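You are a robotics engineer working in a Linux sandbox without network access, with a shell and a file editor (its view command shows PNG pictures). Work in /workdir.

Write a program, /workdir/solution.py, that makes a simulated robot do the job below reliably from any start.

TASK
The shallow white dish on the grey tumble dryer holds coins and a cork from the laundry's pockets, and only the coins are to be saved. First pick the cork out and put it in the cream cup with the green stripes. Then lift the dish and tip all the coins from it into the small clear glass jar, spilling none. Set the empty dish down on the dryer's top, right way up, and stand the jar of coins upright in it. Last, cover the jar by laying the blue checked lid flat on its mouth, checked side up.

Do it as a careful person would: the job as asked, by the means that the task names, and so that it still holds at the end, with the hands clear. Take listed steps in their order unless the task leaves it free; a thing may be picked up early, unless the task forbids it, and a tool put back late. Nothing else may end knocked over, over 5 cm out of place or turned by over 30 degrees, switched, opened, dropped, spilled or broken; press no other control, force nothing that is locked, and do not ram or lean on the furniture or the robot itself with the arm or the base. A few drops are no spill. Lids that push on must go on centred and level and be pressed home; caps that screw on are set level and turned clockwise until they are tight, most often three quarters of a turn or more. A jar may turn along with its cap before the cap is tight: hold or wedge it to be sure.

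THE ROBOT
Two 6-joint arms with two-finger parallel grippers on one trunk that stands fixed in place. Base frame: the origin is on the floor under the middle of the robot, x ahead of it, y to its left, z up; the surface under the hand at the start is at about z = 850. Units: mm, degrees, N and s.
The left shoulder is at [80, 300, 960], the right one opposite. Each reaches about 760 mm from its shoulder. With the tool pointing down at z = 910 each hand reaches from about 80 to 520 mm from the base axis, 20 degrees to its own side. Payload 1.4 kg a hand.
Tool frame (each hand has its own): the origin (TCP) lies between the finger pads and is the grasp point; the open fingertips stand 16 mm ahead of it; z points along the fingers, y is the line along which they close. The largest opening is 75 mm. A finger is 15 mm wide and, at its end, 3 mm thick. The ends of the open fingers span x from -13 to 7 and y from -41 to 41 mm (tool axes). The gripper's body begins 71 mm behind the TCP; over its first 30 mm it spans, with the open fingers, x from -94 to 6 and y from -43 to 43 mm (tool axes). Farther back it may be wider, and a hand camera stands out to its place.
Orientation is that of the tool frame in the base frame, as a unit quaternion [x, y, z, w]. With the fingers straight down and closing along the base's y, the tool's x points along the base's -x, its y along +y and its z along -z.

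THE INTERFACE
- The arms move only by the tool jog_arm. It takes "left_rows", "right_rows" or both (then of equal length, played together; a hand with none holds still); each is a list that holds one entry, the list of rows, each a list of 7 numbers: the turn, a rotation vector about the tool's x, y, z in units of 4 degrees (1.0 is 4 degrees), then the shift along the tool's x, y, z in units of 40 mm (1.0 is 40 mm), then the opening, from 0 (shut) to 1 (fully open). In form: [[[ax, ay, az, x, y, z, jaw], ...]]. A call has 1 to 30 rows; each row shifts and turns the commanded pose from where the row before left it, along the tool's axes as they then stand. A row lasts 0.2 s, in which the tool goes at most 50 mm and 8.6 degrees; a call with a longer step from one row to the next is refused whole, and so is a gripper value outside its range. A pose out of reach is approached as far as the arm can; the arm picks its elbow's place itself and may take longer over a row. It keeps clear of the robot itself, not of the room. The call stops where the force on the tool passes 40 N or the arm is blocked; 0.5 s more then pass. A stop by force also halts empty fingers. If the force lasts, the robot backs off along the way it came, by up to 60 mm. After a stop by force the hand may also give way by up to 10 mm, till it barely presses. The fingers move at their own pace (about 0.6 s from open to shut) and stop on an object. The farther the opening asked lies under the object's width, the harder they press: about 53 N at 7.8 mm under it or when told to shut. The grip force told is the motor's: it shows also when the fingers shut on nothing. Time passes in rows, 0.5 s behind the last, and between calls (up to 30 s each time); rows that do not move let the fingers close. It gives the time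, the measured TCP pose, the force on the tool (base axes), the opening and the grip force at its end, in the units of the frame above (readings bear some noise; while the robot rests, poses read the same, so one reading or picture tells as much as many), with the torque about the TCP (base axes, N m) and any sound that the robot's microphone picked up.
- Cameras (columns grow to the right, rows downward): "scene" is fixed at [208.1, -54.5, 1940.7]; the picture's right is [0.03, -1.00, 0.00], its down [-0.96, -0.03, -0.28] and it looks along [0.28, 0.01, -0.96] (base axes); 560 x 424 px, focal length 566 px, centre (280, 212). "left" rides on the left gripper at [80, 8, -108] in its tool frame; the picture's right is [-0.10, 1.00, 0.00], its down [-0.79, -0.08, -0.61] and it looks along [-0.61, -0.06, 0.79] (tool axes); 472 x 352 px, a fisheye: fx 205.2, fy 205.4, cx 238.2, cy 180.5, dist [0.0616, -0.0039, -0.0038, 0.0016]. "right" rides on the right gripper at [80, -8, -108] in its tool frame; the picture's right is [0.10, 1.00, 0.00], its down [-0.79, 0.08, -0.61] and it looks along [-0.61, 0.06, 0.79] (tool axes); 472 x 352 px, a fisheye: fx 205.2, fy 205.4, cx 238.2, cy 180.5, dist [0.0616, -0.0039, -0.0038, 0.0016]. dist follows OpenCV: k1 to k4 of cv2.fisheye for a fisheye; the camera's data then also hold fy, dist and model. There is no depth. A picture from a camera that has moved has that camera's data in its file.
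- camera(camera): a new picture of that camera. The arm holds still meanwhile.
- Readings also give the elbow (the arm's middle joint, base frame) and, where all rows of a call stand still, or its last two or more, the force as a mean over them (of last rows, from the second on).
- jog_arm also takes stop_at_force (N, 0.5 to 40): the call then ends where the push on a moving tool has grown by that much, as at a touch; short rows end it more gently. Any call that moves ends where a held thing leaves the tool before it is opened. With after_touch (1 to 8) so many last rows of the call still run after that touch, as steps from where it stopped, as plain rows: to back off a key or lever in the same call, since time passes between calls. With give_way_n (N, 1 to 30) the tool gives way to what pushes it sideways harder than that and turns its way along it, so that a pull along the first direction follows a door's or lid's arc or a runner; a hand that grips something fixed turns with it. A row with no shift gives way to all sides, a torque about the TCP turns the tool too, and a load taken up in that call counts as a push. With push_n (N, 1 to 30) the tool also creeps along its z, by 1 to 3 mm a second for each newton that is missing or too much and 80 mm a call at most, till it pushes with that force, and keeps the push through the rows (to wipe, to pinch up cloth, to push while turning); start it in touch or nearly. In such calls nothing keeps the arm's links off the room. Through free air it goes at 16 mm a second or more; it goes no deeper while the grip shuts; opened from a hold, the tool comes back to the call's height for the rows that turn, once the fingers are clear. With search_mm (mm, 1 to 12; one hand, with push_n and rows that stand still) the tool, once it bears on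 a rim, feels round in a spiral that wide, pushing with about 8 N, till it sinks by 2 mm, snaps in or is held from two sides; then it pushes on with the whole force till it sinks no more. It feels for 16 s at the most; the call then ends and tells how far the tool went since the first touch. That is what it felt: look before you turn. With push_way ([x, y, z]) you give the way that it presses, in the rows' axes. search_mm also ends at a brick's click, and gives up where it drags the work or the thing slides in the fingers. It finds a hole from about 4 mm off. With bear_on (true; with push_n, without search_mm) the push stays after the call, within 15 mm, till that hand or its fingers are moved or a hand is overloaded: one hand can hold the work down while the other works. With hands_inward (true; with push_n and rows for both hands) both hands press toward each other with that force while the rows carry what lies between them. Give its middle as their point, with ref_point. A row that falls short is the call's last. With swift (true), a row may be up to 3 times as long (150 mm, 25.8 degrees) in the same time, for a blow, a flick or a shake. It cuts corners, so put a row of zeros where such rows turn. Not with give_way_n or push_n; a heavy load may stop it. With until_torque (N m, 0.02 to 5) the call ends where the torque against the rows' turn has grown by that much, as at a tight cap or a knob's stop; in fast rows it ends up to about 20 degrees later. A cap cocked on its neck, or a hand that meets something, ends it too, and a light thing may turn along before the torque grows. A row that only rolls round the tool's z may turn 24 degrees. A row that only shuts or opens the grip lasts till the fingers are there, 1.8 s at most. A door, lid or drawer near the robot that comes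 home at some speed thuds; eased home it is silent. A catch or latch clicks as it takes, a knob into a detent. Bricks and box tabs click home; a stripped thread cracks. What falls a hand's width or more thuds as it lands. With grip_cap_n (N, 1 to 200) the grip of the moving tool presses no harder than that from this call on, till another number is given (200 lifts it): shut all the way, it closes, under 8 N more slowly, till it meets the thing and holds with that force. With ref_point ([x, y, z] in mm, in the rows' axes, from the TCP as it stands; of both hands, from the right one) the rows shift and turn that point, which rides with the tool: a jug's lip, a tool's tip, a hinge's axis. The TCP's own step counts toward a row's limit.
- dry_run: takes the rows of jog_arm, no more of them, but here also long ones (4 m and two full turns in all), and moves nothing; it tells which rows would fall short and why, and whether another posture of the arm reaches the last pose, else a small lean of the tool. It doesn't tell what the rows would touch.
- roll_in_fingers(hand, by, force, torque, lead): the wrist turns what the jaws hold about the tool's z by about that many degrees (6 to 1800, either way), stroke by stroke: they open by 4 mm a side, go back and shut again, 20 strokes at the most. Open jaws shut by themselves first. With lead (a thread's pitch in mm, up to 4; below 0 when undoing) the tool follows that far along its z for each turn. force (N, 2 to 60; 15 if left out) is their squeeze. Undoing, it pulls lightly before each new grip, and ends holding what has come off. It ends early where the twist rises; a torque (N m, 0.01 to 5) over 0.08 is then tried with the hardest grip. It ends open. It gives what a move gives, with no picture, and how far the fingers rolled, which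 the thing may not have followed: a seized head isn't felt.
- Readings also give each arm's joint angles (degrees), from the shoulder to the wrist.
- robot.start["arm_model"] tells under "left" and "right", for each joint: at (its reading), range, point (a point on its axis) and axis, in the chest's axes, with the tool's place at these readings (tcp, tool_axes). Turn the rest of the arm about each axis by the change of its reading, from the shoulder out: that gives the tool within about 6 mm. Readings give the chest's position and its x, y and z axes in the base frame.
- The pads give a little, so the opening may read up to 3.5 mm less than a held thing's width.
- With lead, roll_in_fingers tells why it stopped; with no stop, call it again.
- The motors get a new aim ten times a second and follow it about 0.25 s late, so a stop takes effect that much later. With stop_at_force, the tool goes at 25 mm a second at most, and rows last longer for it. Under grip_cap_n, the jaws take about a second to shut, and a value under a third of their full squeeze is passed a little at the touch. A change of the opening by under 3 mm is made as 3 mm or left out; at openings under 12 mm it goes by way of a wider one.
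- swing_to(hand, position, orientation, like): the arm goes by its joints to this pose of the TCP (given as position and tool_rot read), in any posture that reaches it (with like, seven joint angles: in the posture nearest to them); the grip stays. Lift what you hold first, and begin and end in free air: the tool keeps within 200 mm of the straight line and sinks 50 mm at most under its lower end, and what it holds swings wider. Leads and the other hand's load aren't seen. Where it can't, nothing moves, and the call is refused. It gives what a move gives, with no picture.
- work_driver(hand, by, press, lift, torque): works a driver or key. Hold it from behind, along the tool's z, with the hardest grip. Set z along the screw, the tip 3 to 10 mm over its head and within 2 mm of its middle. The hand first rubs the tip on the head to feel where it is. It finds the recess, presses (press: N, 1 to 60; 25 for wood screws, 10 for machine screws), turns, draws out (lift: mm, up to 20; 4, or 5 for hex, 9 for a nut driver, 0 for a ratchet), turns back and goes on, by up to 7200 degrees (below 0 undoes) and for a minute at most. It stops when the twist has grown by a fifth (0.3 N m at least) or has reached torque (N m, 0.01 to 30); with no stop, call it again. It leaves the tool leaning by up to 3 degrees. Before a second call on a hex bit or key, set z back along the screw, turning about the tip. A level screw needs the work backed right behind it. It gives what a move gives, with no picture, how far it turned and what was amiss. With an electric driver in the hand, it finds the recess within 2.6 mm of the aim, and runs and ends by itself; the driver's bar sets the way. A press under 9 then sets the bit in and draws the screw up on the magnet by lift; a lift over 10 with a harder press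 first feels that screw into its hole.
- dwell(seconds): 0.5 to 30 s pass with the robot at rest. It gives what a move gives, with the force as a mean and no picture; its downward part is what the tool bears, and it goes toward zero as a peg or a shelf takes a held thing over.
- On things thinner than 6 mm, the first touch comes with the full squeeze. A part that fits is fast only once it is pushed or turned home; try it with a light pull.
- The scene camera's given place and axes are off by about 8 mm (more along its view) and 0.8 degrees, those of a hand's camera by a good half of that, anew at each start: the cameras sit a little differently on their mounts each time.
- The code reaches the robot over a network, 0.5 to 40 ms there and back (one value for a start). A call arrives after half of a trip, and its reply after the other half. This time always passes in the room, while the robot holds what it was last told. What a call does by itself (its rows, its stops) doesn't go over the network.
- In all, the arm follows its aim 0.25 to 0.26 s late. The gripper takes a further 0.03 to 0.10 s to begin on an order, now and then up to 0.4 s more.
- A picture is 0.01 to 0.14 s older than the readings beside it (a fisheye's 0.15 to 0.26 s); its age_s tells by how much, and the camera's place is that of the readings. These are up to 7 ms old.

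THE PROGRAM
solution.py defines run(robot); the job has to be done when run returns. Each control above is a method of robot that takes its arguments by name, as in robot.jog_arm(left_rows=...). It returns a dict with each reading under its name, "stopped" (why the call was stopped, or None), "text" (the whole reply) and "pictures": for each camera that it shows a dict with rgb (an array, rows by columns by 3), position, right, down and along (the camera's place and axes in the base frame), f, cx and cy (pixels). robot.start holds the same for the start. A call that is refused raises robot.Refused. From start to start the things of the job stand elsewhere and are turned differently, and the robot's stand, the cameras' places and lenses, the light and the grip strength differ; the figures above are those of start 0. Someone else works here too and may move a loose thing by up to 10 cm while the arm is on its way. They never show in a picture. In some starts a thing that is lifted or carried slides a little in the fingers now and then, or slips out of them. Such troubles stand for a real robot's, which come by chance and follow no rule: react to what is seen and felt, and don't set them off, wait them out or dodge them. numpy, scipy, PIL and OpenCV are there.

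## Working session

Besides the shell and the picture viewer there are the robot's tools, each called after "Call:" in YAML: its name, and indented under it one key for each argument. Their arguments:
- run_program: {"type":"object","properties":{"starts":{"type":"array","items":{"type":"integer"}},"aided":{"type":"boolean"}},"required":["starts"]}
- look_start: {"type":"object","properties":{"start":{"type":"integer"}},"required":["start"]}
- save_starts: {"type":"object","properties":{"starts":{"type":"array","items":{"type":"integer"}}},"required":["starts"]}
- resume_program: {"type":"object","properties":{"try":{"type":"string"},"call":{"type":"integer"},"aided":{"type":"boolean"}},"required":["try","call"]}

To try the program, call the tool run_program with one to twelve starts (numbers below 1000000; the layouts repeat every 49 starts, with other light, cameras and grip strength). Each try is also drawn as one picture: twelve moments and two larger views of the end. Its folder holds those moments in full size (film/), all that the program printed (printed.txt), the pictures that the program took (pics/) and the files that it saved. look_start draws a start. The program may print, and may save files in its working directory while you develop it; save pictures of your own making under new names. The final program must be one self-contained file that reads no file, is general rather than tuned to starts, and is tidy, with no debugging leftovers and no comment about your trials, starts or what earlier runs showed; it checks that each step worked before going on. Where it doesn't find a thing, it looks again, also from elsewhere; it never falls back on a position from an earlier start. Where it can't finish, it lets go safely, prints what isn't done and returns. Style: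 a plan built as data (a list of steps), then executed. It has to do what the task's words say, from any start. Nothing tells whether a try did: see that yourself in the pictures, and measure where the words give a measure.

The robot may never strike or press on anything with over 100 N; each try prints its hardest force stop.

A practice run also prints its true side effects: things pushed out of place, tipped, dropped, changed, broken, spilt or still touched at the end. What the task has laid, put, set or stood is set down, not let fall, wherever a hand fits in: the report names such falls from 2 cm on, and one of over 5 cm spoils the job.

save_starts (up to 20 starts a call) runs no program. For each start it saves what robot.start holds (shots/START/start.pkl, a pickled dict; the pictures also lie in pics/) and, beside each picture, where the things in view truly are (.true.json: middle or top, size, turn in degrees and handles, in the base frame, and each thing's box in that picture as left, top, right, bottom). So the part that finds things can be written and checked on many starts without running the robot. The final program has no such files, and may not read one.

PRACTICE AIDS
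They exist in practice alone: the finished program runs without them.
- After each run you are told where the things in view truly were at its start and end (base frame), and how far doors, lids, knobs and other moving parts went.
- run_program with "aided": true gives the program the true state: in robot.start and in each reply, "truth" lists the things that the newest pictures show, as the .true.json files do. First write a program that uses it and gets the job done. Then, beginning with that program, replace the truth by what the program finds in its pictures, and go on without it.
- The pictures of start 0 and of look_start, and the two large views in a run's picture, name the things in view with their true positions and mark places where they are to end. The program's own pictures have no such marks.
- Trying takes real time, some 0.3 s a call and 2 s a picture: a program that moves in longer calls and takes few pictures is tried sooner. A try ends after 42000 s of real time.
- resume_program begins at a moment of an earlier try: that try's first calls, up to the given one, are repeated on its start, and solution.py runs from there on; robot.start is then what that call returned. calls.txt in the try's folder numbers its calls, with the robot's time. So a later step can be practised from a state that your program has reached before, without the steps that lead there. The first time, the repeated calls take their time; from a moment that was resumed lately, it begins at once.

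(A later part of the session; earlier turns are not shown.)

```bash
cd /workdir && ls runs/047_start37 && wc -l runs/047_start37/trace.txt && cat runs/047_start37/printed.txt && cut -c1-200 runs/047_start37/trace.txt | head -150
```

```text
calls.txt
film
film.png
log.pkl
pics
printed.txt
solution.py
trace.txt
117 runs/047_start37/trace.txt
A coin has been spilt.
  !! setback #251 succeeds>save_stray_coins>succeeds>tip_coins: ('the jar is not where it was',)
Setback: the jar is not where it was.
  !! setback #266 succeeds>save_stray_coins>succeeds>tip_coins>set_aside>put_down>home_in>settle>move: ('the left arm fell short',)
Setback: the left arm fell short.
  !! setback #281 succeeds>save_stray_coins>succeeds>tip_coins>set_aside>put_down>home_in>settle>move: ('the left arm fell short',)
Setback: the left arm fell short.
  !! setback #298 succeeds>save_stray_coins>succeeds>tip_coins>set_aside>put_down>home_in>settle>move: ('the left arm fell short',)
Setback: the left arm fell short.
  !! setback #315 succeeds>save_stray_coins>succeeds>tip_coins>set_aside>put_down>home_in>settle>move: ('the left arm fell short',)
Setback: the left arm fell short.
  !! setback #338 succeeds>save_stray_coins>succeeds>tip_coins>home_in: ('the jar is not where it was',)
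Setback: the jar is not where it was.
  !! setback #363 let_go>clear_hands>set_aside>put_down>move: ('the left arm fell short',)
Setback while letting go: the left arm fell short.
  !! setback #366 let_go>release>move: ('the left arm fell short',)
Setback while letting go: the left arm fell short.
Not done: tip the coins into the jar; set the empty dish down; leave no coin on the top; stand the jar in the dish; lay the lid on the jar.
#15 16.8s succeeds>get_ready>survey>take_stock 
#16 16.8s succeeds>move_cork>survey>take_stock s:dish1.00 s:cup0.98 s:lid1.00 s:cork1.00 s:jar0.92 cork[ 7 -9 -1] dish[ 6 -9 -1] jar[ 7 -8  0] lid[ 7 -8  0]
#20 55.5s succeeds>move_cork>take>pick_up r:dish1.00 r:cup0.64 r:lid0.91 r:cork1.00 r:jar0.75 | dp [-1.3 -9.1  7. ] dr [ 3.1 -1.9 -0.1] w 48.1 cork[ 8 -8 -1] dish[ 7 -8 -1] jar[ 7 -7  0] lid[ 8 -7 -1]
#21 55.5s succeeds>move_cork>take>pick_up>take_stock s:dish1.00 s:cup0.98 s:lid1.00 s:cork1.00 s:jar0.92 cork[ 7 -8 -1] dish[ 7 -8 -1] jar[ 7 -7  0] lid[ 7 -7 -1]
#26 60.6s succeeds>move_cork>take>pick_up>home_in r:dish1.00 r:cup0.57 r:lid0.70 r:cork1.00 r:jar0.71 | dp [-1.  -9.6  7. ] dr [ 3.3 -1.8 -0.3] w 48.1 cork[ 8 -8 -1] dish[ 7 -8  0] jar[ 7 -7  0] lid[ 
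#31 64.6s succeeds>move_cork>take>pick_up>home_in r:lid0.57 r:cork0.92 r:jar0.71 | dp [-2.1 -9.6  6.3] dr [ 3.3 -1.9 -0. ] w 48.1 cork[ 8 -8 -1] dish[ 7 -8  0] jar[ 7 -8  0] lid[ 8 -7 -1]
#35 71.0s succeeds>move_cork>take>pick_up r:dish1.00 r:cup0.76 r:lid0.75 r:cork1.00 r:jar0.72 | dp [-1.4 -7.9  6.5] dr [ 3.2 -1.7 -0.3] w 22.0 cork[ 8 -8 -2]t6/2 dish[ 7 -8  0] jar[ 7 -8  0] lid[ 8 -7
#38 78.5s succeeds>move_cork r:cup0.65 r:cork1.00 | dp [-7.5 -6.7 17. ] dr [ 0.6 -4.6  0.9] w 22.0 cork[13 -8 -1]t51/48 dish[ 7 -7  0] jar[ 7 -7  0] lid[ 8 -6 -1]
#42 81.2s succeeds>move_cork>put_down r:cup0.67 s:cup0.97 s:lid1.00 r:cork1.00 s:jar0.93 | dp [-10.2  -5.6  16. ] dr [ 0.6 -4.6  1.4] w 22.0 cork[12 -6 -2]t51/48 dish[ 7 -8  0] jar[ 7 -7  0] lid[ 8 -7
#43 81.2s succeeds>move_cork>put_down>take_stock s:cup0.97 s:lid1.00 s:jar0.93 cork[12 -6 -2]t51/48 dish[ 7 -8  0] jar[ 7 -7  0] lid[ 8 -7 -1]
#48 85.2s succeeds>move_cork>put_down>home_in r:cup0.73 r:cork1.00 | dp [-11.1  -5.8  16.2] dr [ 0.5 -4.4  1.7] w 22.0 cork[12 -7 -2]t50/46 dish[ 7 -8  0] jar[ 7 -7  0] lid[ 8 -7 -1]
#51 88.1s succeeds>move_cork>put_down r:cork1.00 | dp [-11.1  -5.8  16.2] dr [ 0.5 -4.4  1.7] w 22.0 cork[13 -7 -1]t47/44 dish[ 7 -8  0] jar[ 7 -7  0] lid[ 8 -7 -1]
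#55 92.5s succeeds>move_cork>put_down r:cup0.73 | dp [-13.8  -5.5  14.5] dr [ 0.5 -4.4  1.5] w 33.8 cork[0 0 9] dish[ 7 -8  0] jar[ 7 -7  0] lid[ 8 -7 -1]
#58 98.3s succeeds>cork_in_cup s:dish1.00 s:cup0.98 s:lid1.00 s:jar0.93 dish[ 7 -8  0] jar[ 7 -7  0] lid[ 7 -7 -1]
#59 98.3s succeeds>tip_coins>survey>take_stock s:dish1.00 s:cup0.98 s:lid1.00 s:jar0.93 dish[ 7 -8 -1] jar[ 7 -7  0] lid[ 7 -7 -1]
#63 105.6s succeeds>tip_coins>take>pick_up r:dish1.00 r:cup0.68 | dp [-4.1 -7.1 16.7] dr [3.9 1.1 2.5] w 38.0 dish[ 7 -8  0] jar[ 7 -7  0] lid[ 7 -7 -1]
#64 105.6s succeeds>tip_coins>take>pick_up>take_stock s:dish1.00 s:cup0.98 s:lid1.00 s:jar0.92 dish[ 7 -8  0] jar[ 7 -8  0] lid[ 6 -7 -1]
#69 110.0s succeeds>tip_coins>take>pick_up>home_in r:dish1.00 r:cup0.62 | dp [-3.7 -6.4 16.9] dr [3.8 1.1 2. ] w 38.0 dish[ 7 -8  0] jar[ 7 -8  0] lid[ 6 -8 -1]
#77 117.2s succeeds>tip_coins>take>pick_up>home_in r:dish0.93 r:cup0.62 | dp [-3.9 -6.2 16.4] dr [3.8 1.1 1.8] w 26.6 dish[ 7 -7  0] jar[ 7 -8  0] lid[ 6 -8 -1]
#81 122.2s succeeds>tip_coins>take>pick_up r:dish0.94 r:cup0.67 | dp [-4.  -6.3 15.8] dr [3.7 1.2 1.8] w 11.5 dish[ 6 -8  0]t6/6 jar[ 7 -8  0] lid[ 6 -8 -1]
#83 122.2s succeeds>tip_coins r:dish0.94 s:dish1.00 r:cup0.68 s:cup0.98 s:lid1.00 s:jar0.93 | dp [-3.1 -6.4 15.5] dr [3.7 1.1 1.7] w 11.5 dish[ 7 -8  0]t6/6 jar[ 7 -8  0] lid[ 6 -8 -1]
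#87 129.8s succeeds>tip_coins r:dish0.96 s:dish1.00 r:cup0.75 s:cup1.00 s:lid1.00 r:jar0.80 s:jar0.97 | dp [-7.5  0.4  9.8] dr [ 2.6 -1.6  3.7] w 11.5 dish[ 7 -8  2]t3/3 jar[ 6 -8  0] lid[ 6 -8 -1]
#88 129.8s succeeds>tip_coins>take_stock s:dish1.00 s:cup1.00 s:lid1.00 s:jar0.96 dish[ 7 -8  2]t3/3 jar[ 6 -8  0] lid[ 6 -8 -1]
#92 137.9s succeeds>tip_coins>look_at_coins r:dish0.80 s:dish1.00 r:cup0.70 s:cup1.00 s:lid1.00 r:jar0.90 s:jar0.87 | dp [-2.9  2.6  9. ] dr [ 2.6 -3.2  2.3] w 11.5 dish[ 7 -8  0]t38/37 jar[ 6 -7  0] 
#96 140.6s succeeds>tip_coins>home_in r:dish0.78 s:dish1.00 r:cup0.66 s:cup1.00 s:lid1.00 r:jar0.86 s:jar0.82 | dp [-1.9  2.3  9. ] dr [ 2.4 -3.2  1.9] w 11.5 dish[ 7 -8  1]t44/44 jar[ 6 -7  0] lid[ 6
#102 146.6s succeeds>tip_coins>look_at_coins r:dish0.84 r:cup0.67 s:cup1.00 s:lid1.00 r:jar0.79 | dp [-1.7  2.3  9.3] dr [ 2.3 -3.2  1.6] w 11.5 dish[ 6 -7  0]t52/51 jar[ 6 -7  0] lid[ 6 -8  0]
#106 150.9s succeeds>tip_coins>look_at_coins r:dish0.85 r:cup0.67 s:cup0.98 s:lid1.00 r:jar0.80 | dp [-1.4  1.8  9.6] dr [ 2.2 -3.1  1.3] w 11.5 dish[ 7 -7  0]t58/58 jar[ 6 -7  0] lid[ 6 -8  0]
#110 155.1s succeeds>tip_coins>look_at_coins r:dish0.93 r:cup0.68 s:cup1.00 s:lid1.00 r:jar0.80 | dp [-1.2  1.7 10.2] dr [ 2.1 -3.2  0.9] w 11.5 dish[ 8 -7  0]t66/66 jar[ 6 -7  0] lid[ 6 -8  0]
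#114 159.4s succeeds>tip_coins>look_at_coins r:dish0.80 s:dish0.90 r:cup0.71 s:cup1.00 s:lid1.00 r:jar0.81 | dp [-1.2  0.2 10.6] dr [ 1.7 -3.1  0.4] w 11.5 dish[ 7 -7  0]t74/74 jar[ 6 -7  0] lid[ 6 -8
#118 164.0s succeeds>tip_coins>look_at_coins r:dish0.85 s:dish1.00 r:cup0.66 s:cup1.00 r:lid0.93 s:lid1.00 r:jar0.76 | dp [-1.5 -0.4 11.5] dr [ 1.3 -3.3  0.3] w 11.5 dish[ 8 -6 -1]t82/82 jar[ 6 -7  0]
#122 167.8s succeeds>tip_coins>look_at_coins r:dish0.89 s:dish0.92 r:cup0.60 s:cup1.00 r:lid0.87 s:lid1.00 r:jar0.74 | dp [-2.1 -0.6 12.1] dr [ 1.  -3.3 -0. ] w 11.5 dish[ 8 -6 -1]t88/88 jar[ 6 -6  0]
#126 171.2s succeeds>tip_coins>look_at_coins r:dish0.90 s:dish0.98 r:cup0.64 s:cup1.00 r:lid0.84 s:lid1.00 r:jar0.71 s:jar0.86 | dp [-2.6 -1.7 12.5] dr [ 0.6 -3.1 -0.1] w 11.5 dish[ 9 -6 -1]t93/93 jar
#130 174.8s succeeds>tip_coins>look_at_coins r:dish0.80 s:dish1.00 r:cup0.55 s:cup1.00 r:lid0.79 s:lid1.00 r:jar0.64 s:jar0.82 | dp [-3.4 -1.8 12.9] dr [ 0.6 -3.  -0.2] w 11.5 dish[ 9 -6  1]t97/98 jar
#  !! #131 succeeds>tip_coins>move ['heard: thud']
#134 178.9s succeeds>tip_coins>look_at_coins r:dish0.80 s:dish1.00 r:cup0.53 s:cup0.98 r:lid0.95 s:lid1.00 r:jar0.45 s:jar0.88 | dp [-5.  -2.4 13. ] dr [ 0.2 -3.2 -0.5] w 11.5 dish[ 9 -7  0]t104/105 j
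#138 182.5s succeeds>tip_coins>look_at_coins r:dish0.79 s:dish1.00 r:cup0.58 s:cup0.98 r:lid0.88 s:lid1.00 r:jar0.50 s:jar0.96 | dp [-5.8 -3.1 13.2] dr [-0.2 -3.  -0.8] w 11.5 dish[ 8 -6 -1]t111/111 j
#142 186.2s succeeds>tip_coins>look_at_coins r:dish0.95 s:dish1.00 r:cup0.63 s:cup0.98 r:lid0.95 s:lid1.00 r:jar0.60 s:jar0.97 | dp [-6.3 -3.5 13.2] dr [-0.7 -2.8 -1. ] w 11.5 dish[ 8 -6 -2]t116/117 j
#146 189.9s succeeds>tip_coins>look_at_coins r:dish0.95 s:dish1.00 r:cup0.62 s:cup0.98 r:lid0.86 s:lid1.00 r:jar0.60 s:jar0.97 | dp [-7.6 -3.5 13.4] dr [-1.1 -2.7 -1. ] w 11.5 dish[ 9 -7 -2]t123/123 j
#151 201.2s succeeds>coins_in_jar r:dish0.94 s:dish1.00 r:cup0.66 s:cup1.00 s:lid1.00 r:jar0.80 s:jar0.68 | dp [-9.2  0.9  9. ] dr [ 2.4 -1.7  3.9] w 11.5 dish[ 6 -7  1]t5/6 jar[ 7 -7  0] lid[ 6 -7 -1
#152 201.2s succeeds>set_dish_down>take_stock s:dish1.00 s:cup1.00 s:lid1.00 s:jar0.70 dish[ 6 -7  1]t6/6 jar[ 7 -7  0] lid[ 5 -7 -1]
#156 221.8s succeeds>set_dish_down>set_aside>put_down r:dish0.96 s:dish0.98 s:cup1.00 r:lid0.95 s:lid1.00 s:jar0.72 | dp [-8.2 -3.1 11.6] dr [4.6 0.3 2.4] w 11.5 dish[ 6 -7 -1]t5/5 jar[ 6 -7  0] lid[ 
#157 221.8s succeeds>set_dish_down>set_aside>put_down>take_stock s:dish0.98 s:cup1.00 s:lid1.00 s:jar0.71 dish[ 6 -7 -2]t5/5 jar[ 6 -7  0] lid[ 4 -7 -1]
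#160 224.4s succeeds>set_dish_down>set_aside>put_down>home_in r:dish0.95 r:lid0.94 | dp [-8.4 -3.1 10.9] dr [4.8 0.4 1.7] w 11.5 dish[ 5 -7 -3]t1/1 jar[ 6 -7  0] lid[ 4 -7 -1]
#163 226.8s succeeds>set_dish_down>set_aside>put_down r:dish0.95 r:lid1.00 | dp [-8.4 -3.1 10.2] dr [4.7 0.6 1.3] w 11.5 dish[ 4 -7 -3]t0/1 jar[ 6 -7  0] lid[ 4 -7 -1]
#171 235.6s succeeds>set_dish_down>set_aside>put_down r:dish1.00 r:lid0.85 | dp [-7.9 -3.1 13.4] dr [3.9 1.3 1.3] w 23.6 dish[ 3 -9 -1] jar[ 6 -7  0] lid[ 4 -7 -1]
#172 235.6s succeeds>dish_stands>survey>take_stock s:dish1.00 s:cup1.00 s:lid1.00 s:jar0.73 dish[ 4 -8 -1] jar[ 5 -7  0] lid[ 4 -7  0]
#175 243.0s succeeds>save_stray_coins>no_stray_coin>take_stock s:dish1.00 s:cup1.00 s:lid1.00 s:jar0.72 dish[ 5 -8 -1] jar[ 5 -7  0] lid[ 4 -7  0]
A coin has been spilt.
#176 243.0s succeeds>save_stray_coins>stack>survey>take_stock s:dish1.00 s:cup1.00 s:lid1.00 s:jar0.71 s:coin1.00 dish[ 5 -8 -1] jar[ 5 -7  0] lid[ 4 -7  0]
#179 248.0s succeeds>save_stray_coins>stack>take>pick_up r:lid0.88 r:jar0.92 r:coin1.00 r:cup0.47 | dp [ 4.8 -4.6 11.4] dr [ 1.1 -4.1  1.1] w 47.5 dish[ 4 -8 -1] jar[ 5 -6  0] lid[ 4 -7  0]
#180 248.0s succeeds>save_stray_coins>stack>take>pick_up>take_stock s:dish1.00 s:cup1.00 s:lid1.00 s:jar0.71 dish[ 4 -8 -1] jar[ 5 -6  0] lid[ 4 -7  0]
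#183 251.5s succeeds>save_stray_coins>stack>take>pick_up>home_in r:cup0.46 r:coin0.88 | dp [ 5.5 -3.9 10.7] dr [ 1.2 -4.1  1.2] w 47.5 dish[ 4 -8 -1] jar[ 5 -6  0] lid[ 4 -6  0]
#186 253.8s succeeds>save_stray_coins>stack>take>pick_up>home_in r:coin0.78 | dp [ 5.7 -4.3 11.5] dr [ 1.2 -4.   1.2] w 47.5 dish[ 4 -8 -1] jar[ 5 -6  0] lid[ 4 -6  0]
#192 262.2s succeeds>save_stray_coins>stack>take>pick_up r:lid0.76 r:jar0.80 | dp [ 5.6 -4.5 11. ] dr [ 1.1 -4.2  1.3] w 23.4 dish[ 4 -8 -1] jar[ 5 -6  0] lid[ 4 -7  0]
#196 266.9s succeeds>save_stray_coins>stack>stand>put_down r:dish0.93 r:cup0.82 s:cup1.00 r:lid0.88 s:lid1.00 r:jar0.54 s:jar0.72 | dp [-1.7  1.7  6.1] dr [ 1.6 -4.2  1.8] w 23.4 dish[ 5 -7 -1] jar[ 5
#197 266.9s succeeds>save_stray_coins>stack>stand>put_down>take_stock s:cup1.00 s:lid1.00 s:jar0.72 dish[ 5 -7 -1] jar[ 5 -6  1] lid[ 4 -7 -1]
#200 269.2s succeeds>save_stray_coins>stack>stand>put_down>home_in r:dish0.93 r:cup0.81 r:lid0.95 r:jar0.65 | dp [-3.3  3.6  6.3] dr [ 1.8 -4.   1.6] w 23.4 dish[ 5 -7 -1] jar[ 5 -7  1] lid[ 5 -7 -1]
#208 275.4s succeeds>save_stray_coins>stack>stand>put_down r:dish0.93 r:cup0.66 r:lid0.88 r:jar0.80 | dp [-2.5  2.7  6.5] dr [ 2.1 -4.   1.7] w 23.4 dish[ 5 -7 -1] jar[ 5 -7  0] lid[ 5 -7 -1]
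#214 281.9s succeeds>save_stray_coins>stack>stand>put_down r:dish1.00 r:cup0.84 r:lid0.98 r:jar0.49 r:coin1.00 | dp [-4.8  2.3  6.1] dr [ 2.1 -3.8  1.6] w 35.5 dish[ 3 -7 -1] jar[ 5 -7  0] lid[ 4 -7 -
#217 288.4s succeeds>save_stray_coins>no_stray_coin>take_stock s:dish1.00 s:cup1.00 s:lid1.00 s:jar0.70 dish[ 4 -7 -1] jar[ 5 -7  0] lid[ 4 -7 -1]
#218 288.4s succeeds>save_stray_coins>succeeds>tip_coins>survey>take_stock s:dish1.00 s:cup1.00 s:lid1.00 s:jar0.69 dish[ 4 -8 -1] jar[ 5 -7  0] lid[ 4 -7 -1]
#222 297.1s succeeds>save_stray_coins>succeeds>tip_coins>take>pick_up l:dish0.91 l:cup0.55 l:lid0.93 l:jar0.79 | dp [  6.8   4.6 -13.7] dr [ 4.1  1.7 -3. ] w 38.0 dish[ 4 -8 -1] jar[ 5 -7  0] lid[ 4 -
#223 297.1s succeeds>save_stray_coins>succeeds>tip_coins>take>pick_up>take_stock s:dish1.00 s:cup1.00 s:lid1.00 s:jar0.70 dish[ 4 -8 -1] jar[ 5 -7  0] lid[ 4 -7 -1]
#226 299.7s succeeds>save_stray_coins>succeeds>tip_coins>take>pick_up>home_in l:dish0.91 l:cup0.53 l:lid0.93 l:jar0.85 | dp [  7.3   4.9 -14.4] dr [ 4.2  1.7 -3.1] w 38.0 dish[ 4 -8 -1] jar[ 5 -7  0] 
#236 308.2s succeeds>save_stray_coins>succeeds>tip_coins>take>pick_up>home_in l:dish0.81 l:cup0.50 l:lid0.93 l:jar0.81 | dp [  6.6   3.2 -15.4] dr [ 4.2  1.6 -2.9] w 25.0 dish[ 3 -7  0] jar[ 5 -6  0] 
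#239 309.9s succeeds>save_stray_coins>succeeds>tip_coins>take>pick_up>home_in l:dish0.92 l:cup0.49 l:lid0.91 l:jar0.86 | dp [  5.8   2.4 -15.8] dr [ 4.3  1.7 -2.8] w 25.0 dish[ 3 -7  0] jar[ 4 -6  0] 
#245 316.5s succeeds>save_stray_coins>succeeds>tip_coins>take>pick_up l:dish0.96 l:cup0.55 l:lid0.93 l:jar0.78 | dp [  5.    2.  -16.2] dr [ 4.4  1.5 -2.9] w 11.5 dish[ 2 -7  0]t5/5 jar[ 4 -6  0] lid[
#247 316.5s succeeds>save_stray_coins>succeeds>tip_coins l:dish0.94 s:dish0.98 l:cup0.53 s:cup1.00 l:lid0.91 s:lid1.00 l:jar0.80 s:jar0.72 | dp [  6.4   1.9 -16.7] dr [ 4.3  1.3 -2.9] w 11.5 dish[ 4 -
#251 322.8s succeeds>save_stray_coins>succeeds>tip_coins l:cup0.67 s:cup1.00 s:lid1.00 | dp [  8.    2.9 -12.7] dr [ 3.   2.8 -2.1] w 11.0 dish[  3 -12  32]t3/28 jar[-16  49   0] lid[ 4 -7 -1]
  !! setback #251 succeeds>save_stray_coins>succeeds>tip_coins: ('the jar is not where it was',)
Setback: the jar is not where it was.
#255 328.0s succeeds>save_stray_coins>succeeds>tip_coins>survey>take_stock s:cup1.00 s:lid1.00 dish[  5 -14  32]t3/30 jar[-16  49   0] lid[ 4 -7 -1]
#258 328.0s succeeds>save_stray_coins>succeeds>tip_coins l:cup0.65 s:cup1.00 s:lid1.00 l:jar0.52 s:jar0.72 | dp [  6.1   7.3 -11. ] dr [ 3.2  2.7 -1.5] w 10.8 dish[  3 -10  33]t3/30 jar[ 5 -6  0] lid[
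#262 335.5s succeeds>save_stray_coins>succeeds>tip_coins>set_aside>put_down s:dish0.48 s:cup1.00 s:lid1.00 l:jar0.70 s:jar0.74 | dp [  1.3  13.7 -14.2] dr [ 3.9  2.1 -2.2] w 10.8 dish[-6  3 36]t1/29 j
#263 335.5s succeeds>save_stray_coins>succeeds>tip_coins>set_aside>put_down>take_stock s:dish0.55 s:cup1.00 s:lid1.00 s:jar0.77 dish[-6  3 36]t1/29 jar[ 5 -6  0] lid[ 3 -7 -1]
  !! setback #266 succeeds>save_stray_coins>succeeds>tip_coins>set_aside>put_down>home_in>settle>move: ('the left arm fell short',)
Setback: the left arm fell short.
#270 343.9s succeeds>save_stray_coins>succeeds>tip_coins>survey>take_stock s:dish0.52 s:cup1.00 s:lid1.00 s:jar0.78 dish[-6  4 38]t3/26 jar[ 5 -6  0] lid[ 3 -7 -1]
#273 343.9s succeeds>save_stray_coins>succeeds>tip_coins s:dish0.53 s:cup1.00 s:lid1.00 l:jar0.72 s:jar0.74 | dp [  2.3  13.8 -13.9] dr [ 4.2  2.  -2.6] w 11.0 dish[-6  4 38]t2/26 jar[ 5 -6  0] lid[ 3
#277 347.5s succeeds>save_stray_coins>succeeds>tip_coins>set_aside>put_down s:dish0.53 s:cup1.00 s:lid1.00 l:jar0.70 s:jar0.76 | dp [  3.7  13.8 -13.4] dr [ 4.2  2.1 -2.6] w 11.0 dish[-5  4 36]t3/26 j
#278 347.5s succeeds>save_stray_coins>succeeds>tip_coins>set_aside>put_down>take_stock s:dish0.54 s:cup1.00 s:lid1.00 s:jar0.77 dish[-5  4 36]t2/26 jar[ 5 -6  0] lid[ 3 -7 -1]
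  !! setback #281 succeeds>save_stray_coins>succeeds>tip_coins>set_aside>put_down>home_in>settle>move: ('the left arm fell short',)
Setback: the left arm fell short.
#285 355.4s succeeds>save_stray_coins>succeeds>tip_coins>survey>take_stock s:dish0.58 s:cup1.00 s:lid1.00 s:jar0.74 dish[-5  4 37]t2/25 jar[ 5 -6  0] lid[ 3 -7 -1]
#288 355.4s succeeds>save_stray_coins>succeeds>tip_coins s:dish0.58 s:cup1.00 s:lid1.00 l:jar0.73 s:jar0.76 | dp [  4.1  13.6 -13.1] dr [ 4.6  2.1 -2.8] w 11.0 dish[-5  4 36]t2/25 jar[ 5 -6  0] lid[ 3
#292 359.0s succeeds>save_stray_coins>succeeds>tip_coins>set_aside>put_down s:dish0.56 s:cup1.00 s:lid1.00 l:jar0.74 s:jar0.74 | dp [  4.2  13.  -12.7] dr [ 4.6  1.9 -2.6] w 11.0 dish[-5  3 36]t2/25 j
#293 359.0s succeeds>save_stray_coins>succeeds>tip_coins>set_aside>put_down>take_stock s:dish0.54 s:cup1.00 s:lid1.00 s:jar0.75 dish[-5  3 36]t2/25 jar[ 5 -6  0] lid[ 3 -7  0]
  !! setback #298 succeeds>save_stray_coins>succeeds>tip_coins>set_aside>put_down>home_in>settle>move: ('the left arm fell short',)
Setback: the left arm fell short.
#302 368.8s succeeds>save_stray_coins>succeeds>tip_coins>survey>take_stock s:dish0.57 s:cup1.00 s:lid1.00 s:jar0.74 dish[-4  4 37]t3/24 jar[ 5 -6  0] lid[ 3 -7  0]
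#305 368.8s succeeds>save_stray_coins>succeeds>tip_coins s:dish0.57 s:cup1.00 s:lid1.00 l:jar0.79 s:jar0.75 | dp [  4.1  12.1 -12.6] dr [ 5.   1.7 -2.8] w 11.0 dish[-4  4 36]t2/24 jar[ 5 -6  0] lid[ 3
#309 372.5s succeeds>save_stray_coins>succeeds>tip_coins>set_aside>put_down s:dish0.57 s:cup1.00 s:lid1.00 l:jar0.81 s:jar0.77 | dp [  4.4  12.  -12.4] dr [ 5.1  1.8 -2.8] w 11.0 dish[-4  3 35]t1/24 j
#310 372.5s succeeds>save_stray_coins>succeeds>tip_coins>set_aside>put_down>take_stock s:dish0.56 s:cup1.00 s:lid1.00 s:jar0.74 dish[-4  3 35]t1/24 jar[ 5 -6  0] lid[ 3 -7  0]
  !! setback #315 succeeds>save_stray_coins>succeeds>tip_coins>set_aside>put_down>home_in>settle>move: ('the left arm fell short',)
Setback: the left arm fell short.
#319 382.3s succeeds>save_stray_coins>succeeds>tip_coins>survey>take_stock s:dish0.56 s:cup1.00 s:lid1.00 s:jar0.74 dish[-3  3 36]t2/22 jar[ 5 -6  0] lid[ 3 -7  0]
#322 382.3s succeeds>save_stray_coins>succeeds>tip_coins s:dish0.58 s:cup1.00 s:lid1.00 l:jar0.83 s:jar0.76 | dp [  4.5  10.7 -12. ] dr [ 5.6  1.5 -3. ] w 11.0 dish[-3  3 35]t1/22 jar[ 5 -6  0] lid[ 3
#326 387.7s succeeds>save_stray_coins>succeeds>tip_coins s:dish0.59 s:cup1.00 s:lid1.00 l:jar0.49 s:jar0.76 | dp [ 2.2 13.3 -9. ] dr [ 5.6  1.5 -1.9] w 11.0 dish[-5  4 30]t8/26 jar[ 5 -6  0] lid[ 3 -7
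#327 387.7s succeeds>save_stray_coins>succeeds>tip_coins>take_stock s:dish0.59 s:cup1.00 s:lid1.00 s:jar0.75 dish[-5  3 29]t10/26 jar[ 5 -6  0] lid[ 3 -7  0]
#332 397.5s succeeds>save_stray_coins>succeeds>tip_coins>look_at_coins s:dish0.67 l:cup0.71 s:cup1.00 s:lid1.00 s:jar0.85 | dp [-4.4 11.3 -6.5] dr [ 4.2  3.  -4. ] w 11.0 dish[-5  2 24]t42/45 jar[ 5 -
#338 403.8s succeeds>save_stray_coins>succeeds>tip_coins>home_in s:dish0.72 l:cup0.67 s:cup1.00 s:lid1.00 | dp [-3.1 11.2 -6.9] dr [ 4.2  3.  -3.6] w 11.0 dish[-4  0 22]t45/46 jar[ -3 -17   0] lid[ 3 
  !! setback #338 succeeds>save_stray_coins>succeeds>tip_coins>home_in: ('the jar is not where it was',)
Setback: the jar is not where it was.
#347 419.8s let_go>clear_hands>set_aside>put_down l:dish0.93 s:dish0.98 s:cup1.00 s:lid1.00 | dp [ 9.7  6.8 -7.7] dr [ 5.7  3.6 -3.4] w 11.0 dish[ 4 -4 12]t19/18 jar[-11 -29   0] lid[ 3 -7  0]
#348 419.8s let_go>clear_hands>set_aside>put_down>take_stock s:dish1.00 s:cup1.00 s:lid1.00 dish[ 4 -5 11]t19/18 jar[-11 -29   0] lid[ 3 -7  0]
#355 427.8s let_go>clear_hands>set_aside>put_down>home_in l:dish0.90 | dp [ 9.8  6.2 -8.7] dr [ 5.7  3.5 -3.5] w 11.0 dish[ 2 -4 11]t16/14 jar[ 4 -6  0] lid[ 3 -7  0]
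#362 434.0s let_go>clear_hands>set_aside>put_down l:dish0.92 | dp [ 9.8  6.3 -8.6] dr [ 5.8  3.5 -3.5] w 11.0 dish[ 0 -4  8]t15/13 jar[ 4 -6  0] lid[ 3 -7  0]
  !! setback #363 let_go>clear_hands>set_aside>put_down>move: ('the left arm fell short',)
Setback while letting go: the left arm fell short.
  !! setback #366 let_go>release>move: ('the left arm fell short',)
Setback while letting go: the left arm fell short.
#373 446.3s let_go>clear_hands>set_aside>put_down l:dish0.73 s:dish1.00 s:cup1.00 s:lid1.00 s:jar0.77 | dp [  9.6   4.9 -10. ] dr [ 6.   3.5 -3.8] w 11.2 dish[ 5 -4 11]t9/7 jar[ 4 -6  0] lid[ 3 -7  0]
#374 446.3s let_go>clear_hands>set_aside>put_down>take_stock s:dish1.00 s:cup1.00 s:lid1.00 s:jar0.76 dish[ 5 -5 12]t10/8 jar[ 4 -6  0] lid[ 3 -7  0]
#377 450.2s let_go>clear_hands>set_aside>put_down>home_in l:dish0.85 | dp [  9.4   4.9 -11. ] dr [ 6.2  3.5 -3.8] w 11.2 dish[ 5 -3  8]t10/8 jar[ 4 -6  0] lid[ 3 -7  0]
#380 452.6s let_go>clear_hands>set_aside>put_down l:dish0.81 | dp [  9.4   4.9 -11. ] dr [ 6.2  3.6 -3.8] w 11.2 dish[ 5 -2  8]t8/6 jar[ 4 -6  0] lid[ 3 -7  0]
#390 464.4s let_go>clear_hands>set_aside>put_down l:dish1.00 | dp [ 11.6   1.8 -20.2] dr [ 4.9  4.1 -3.8] w 23.0 dish[ 7 -8 -1] jar[ 4 -6  0] lid[ 3 -7  0]
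Not done: tip the coins into the jar; set the empty dish down; leave no coin on the top; stand the jar in the dish; lay the lid on the jar.
```

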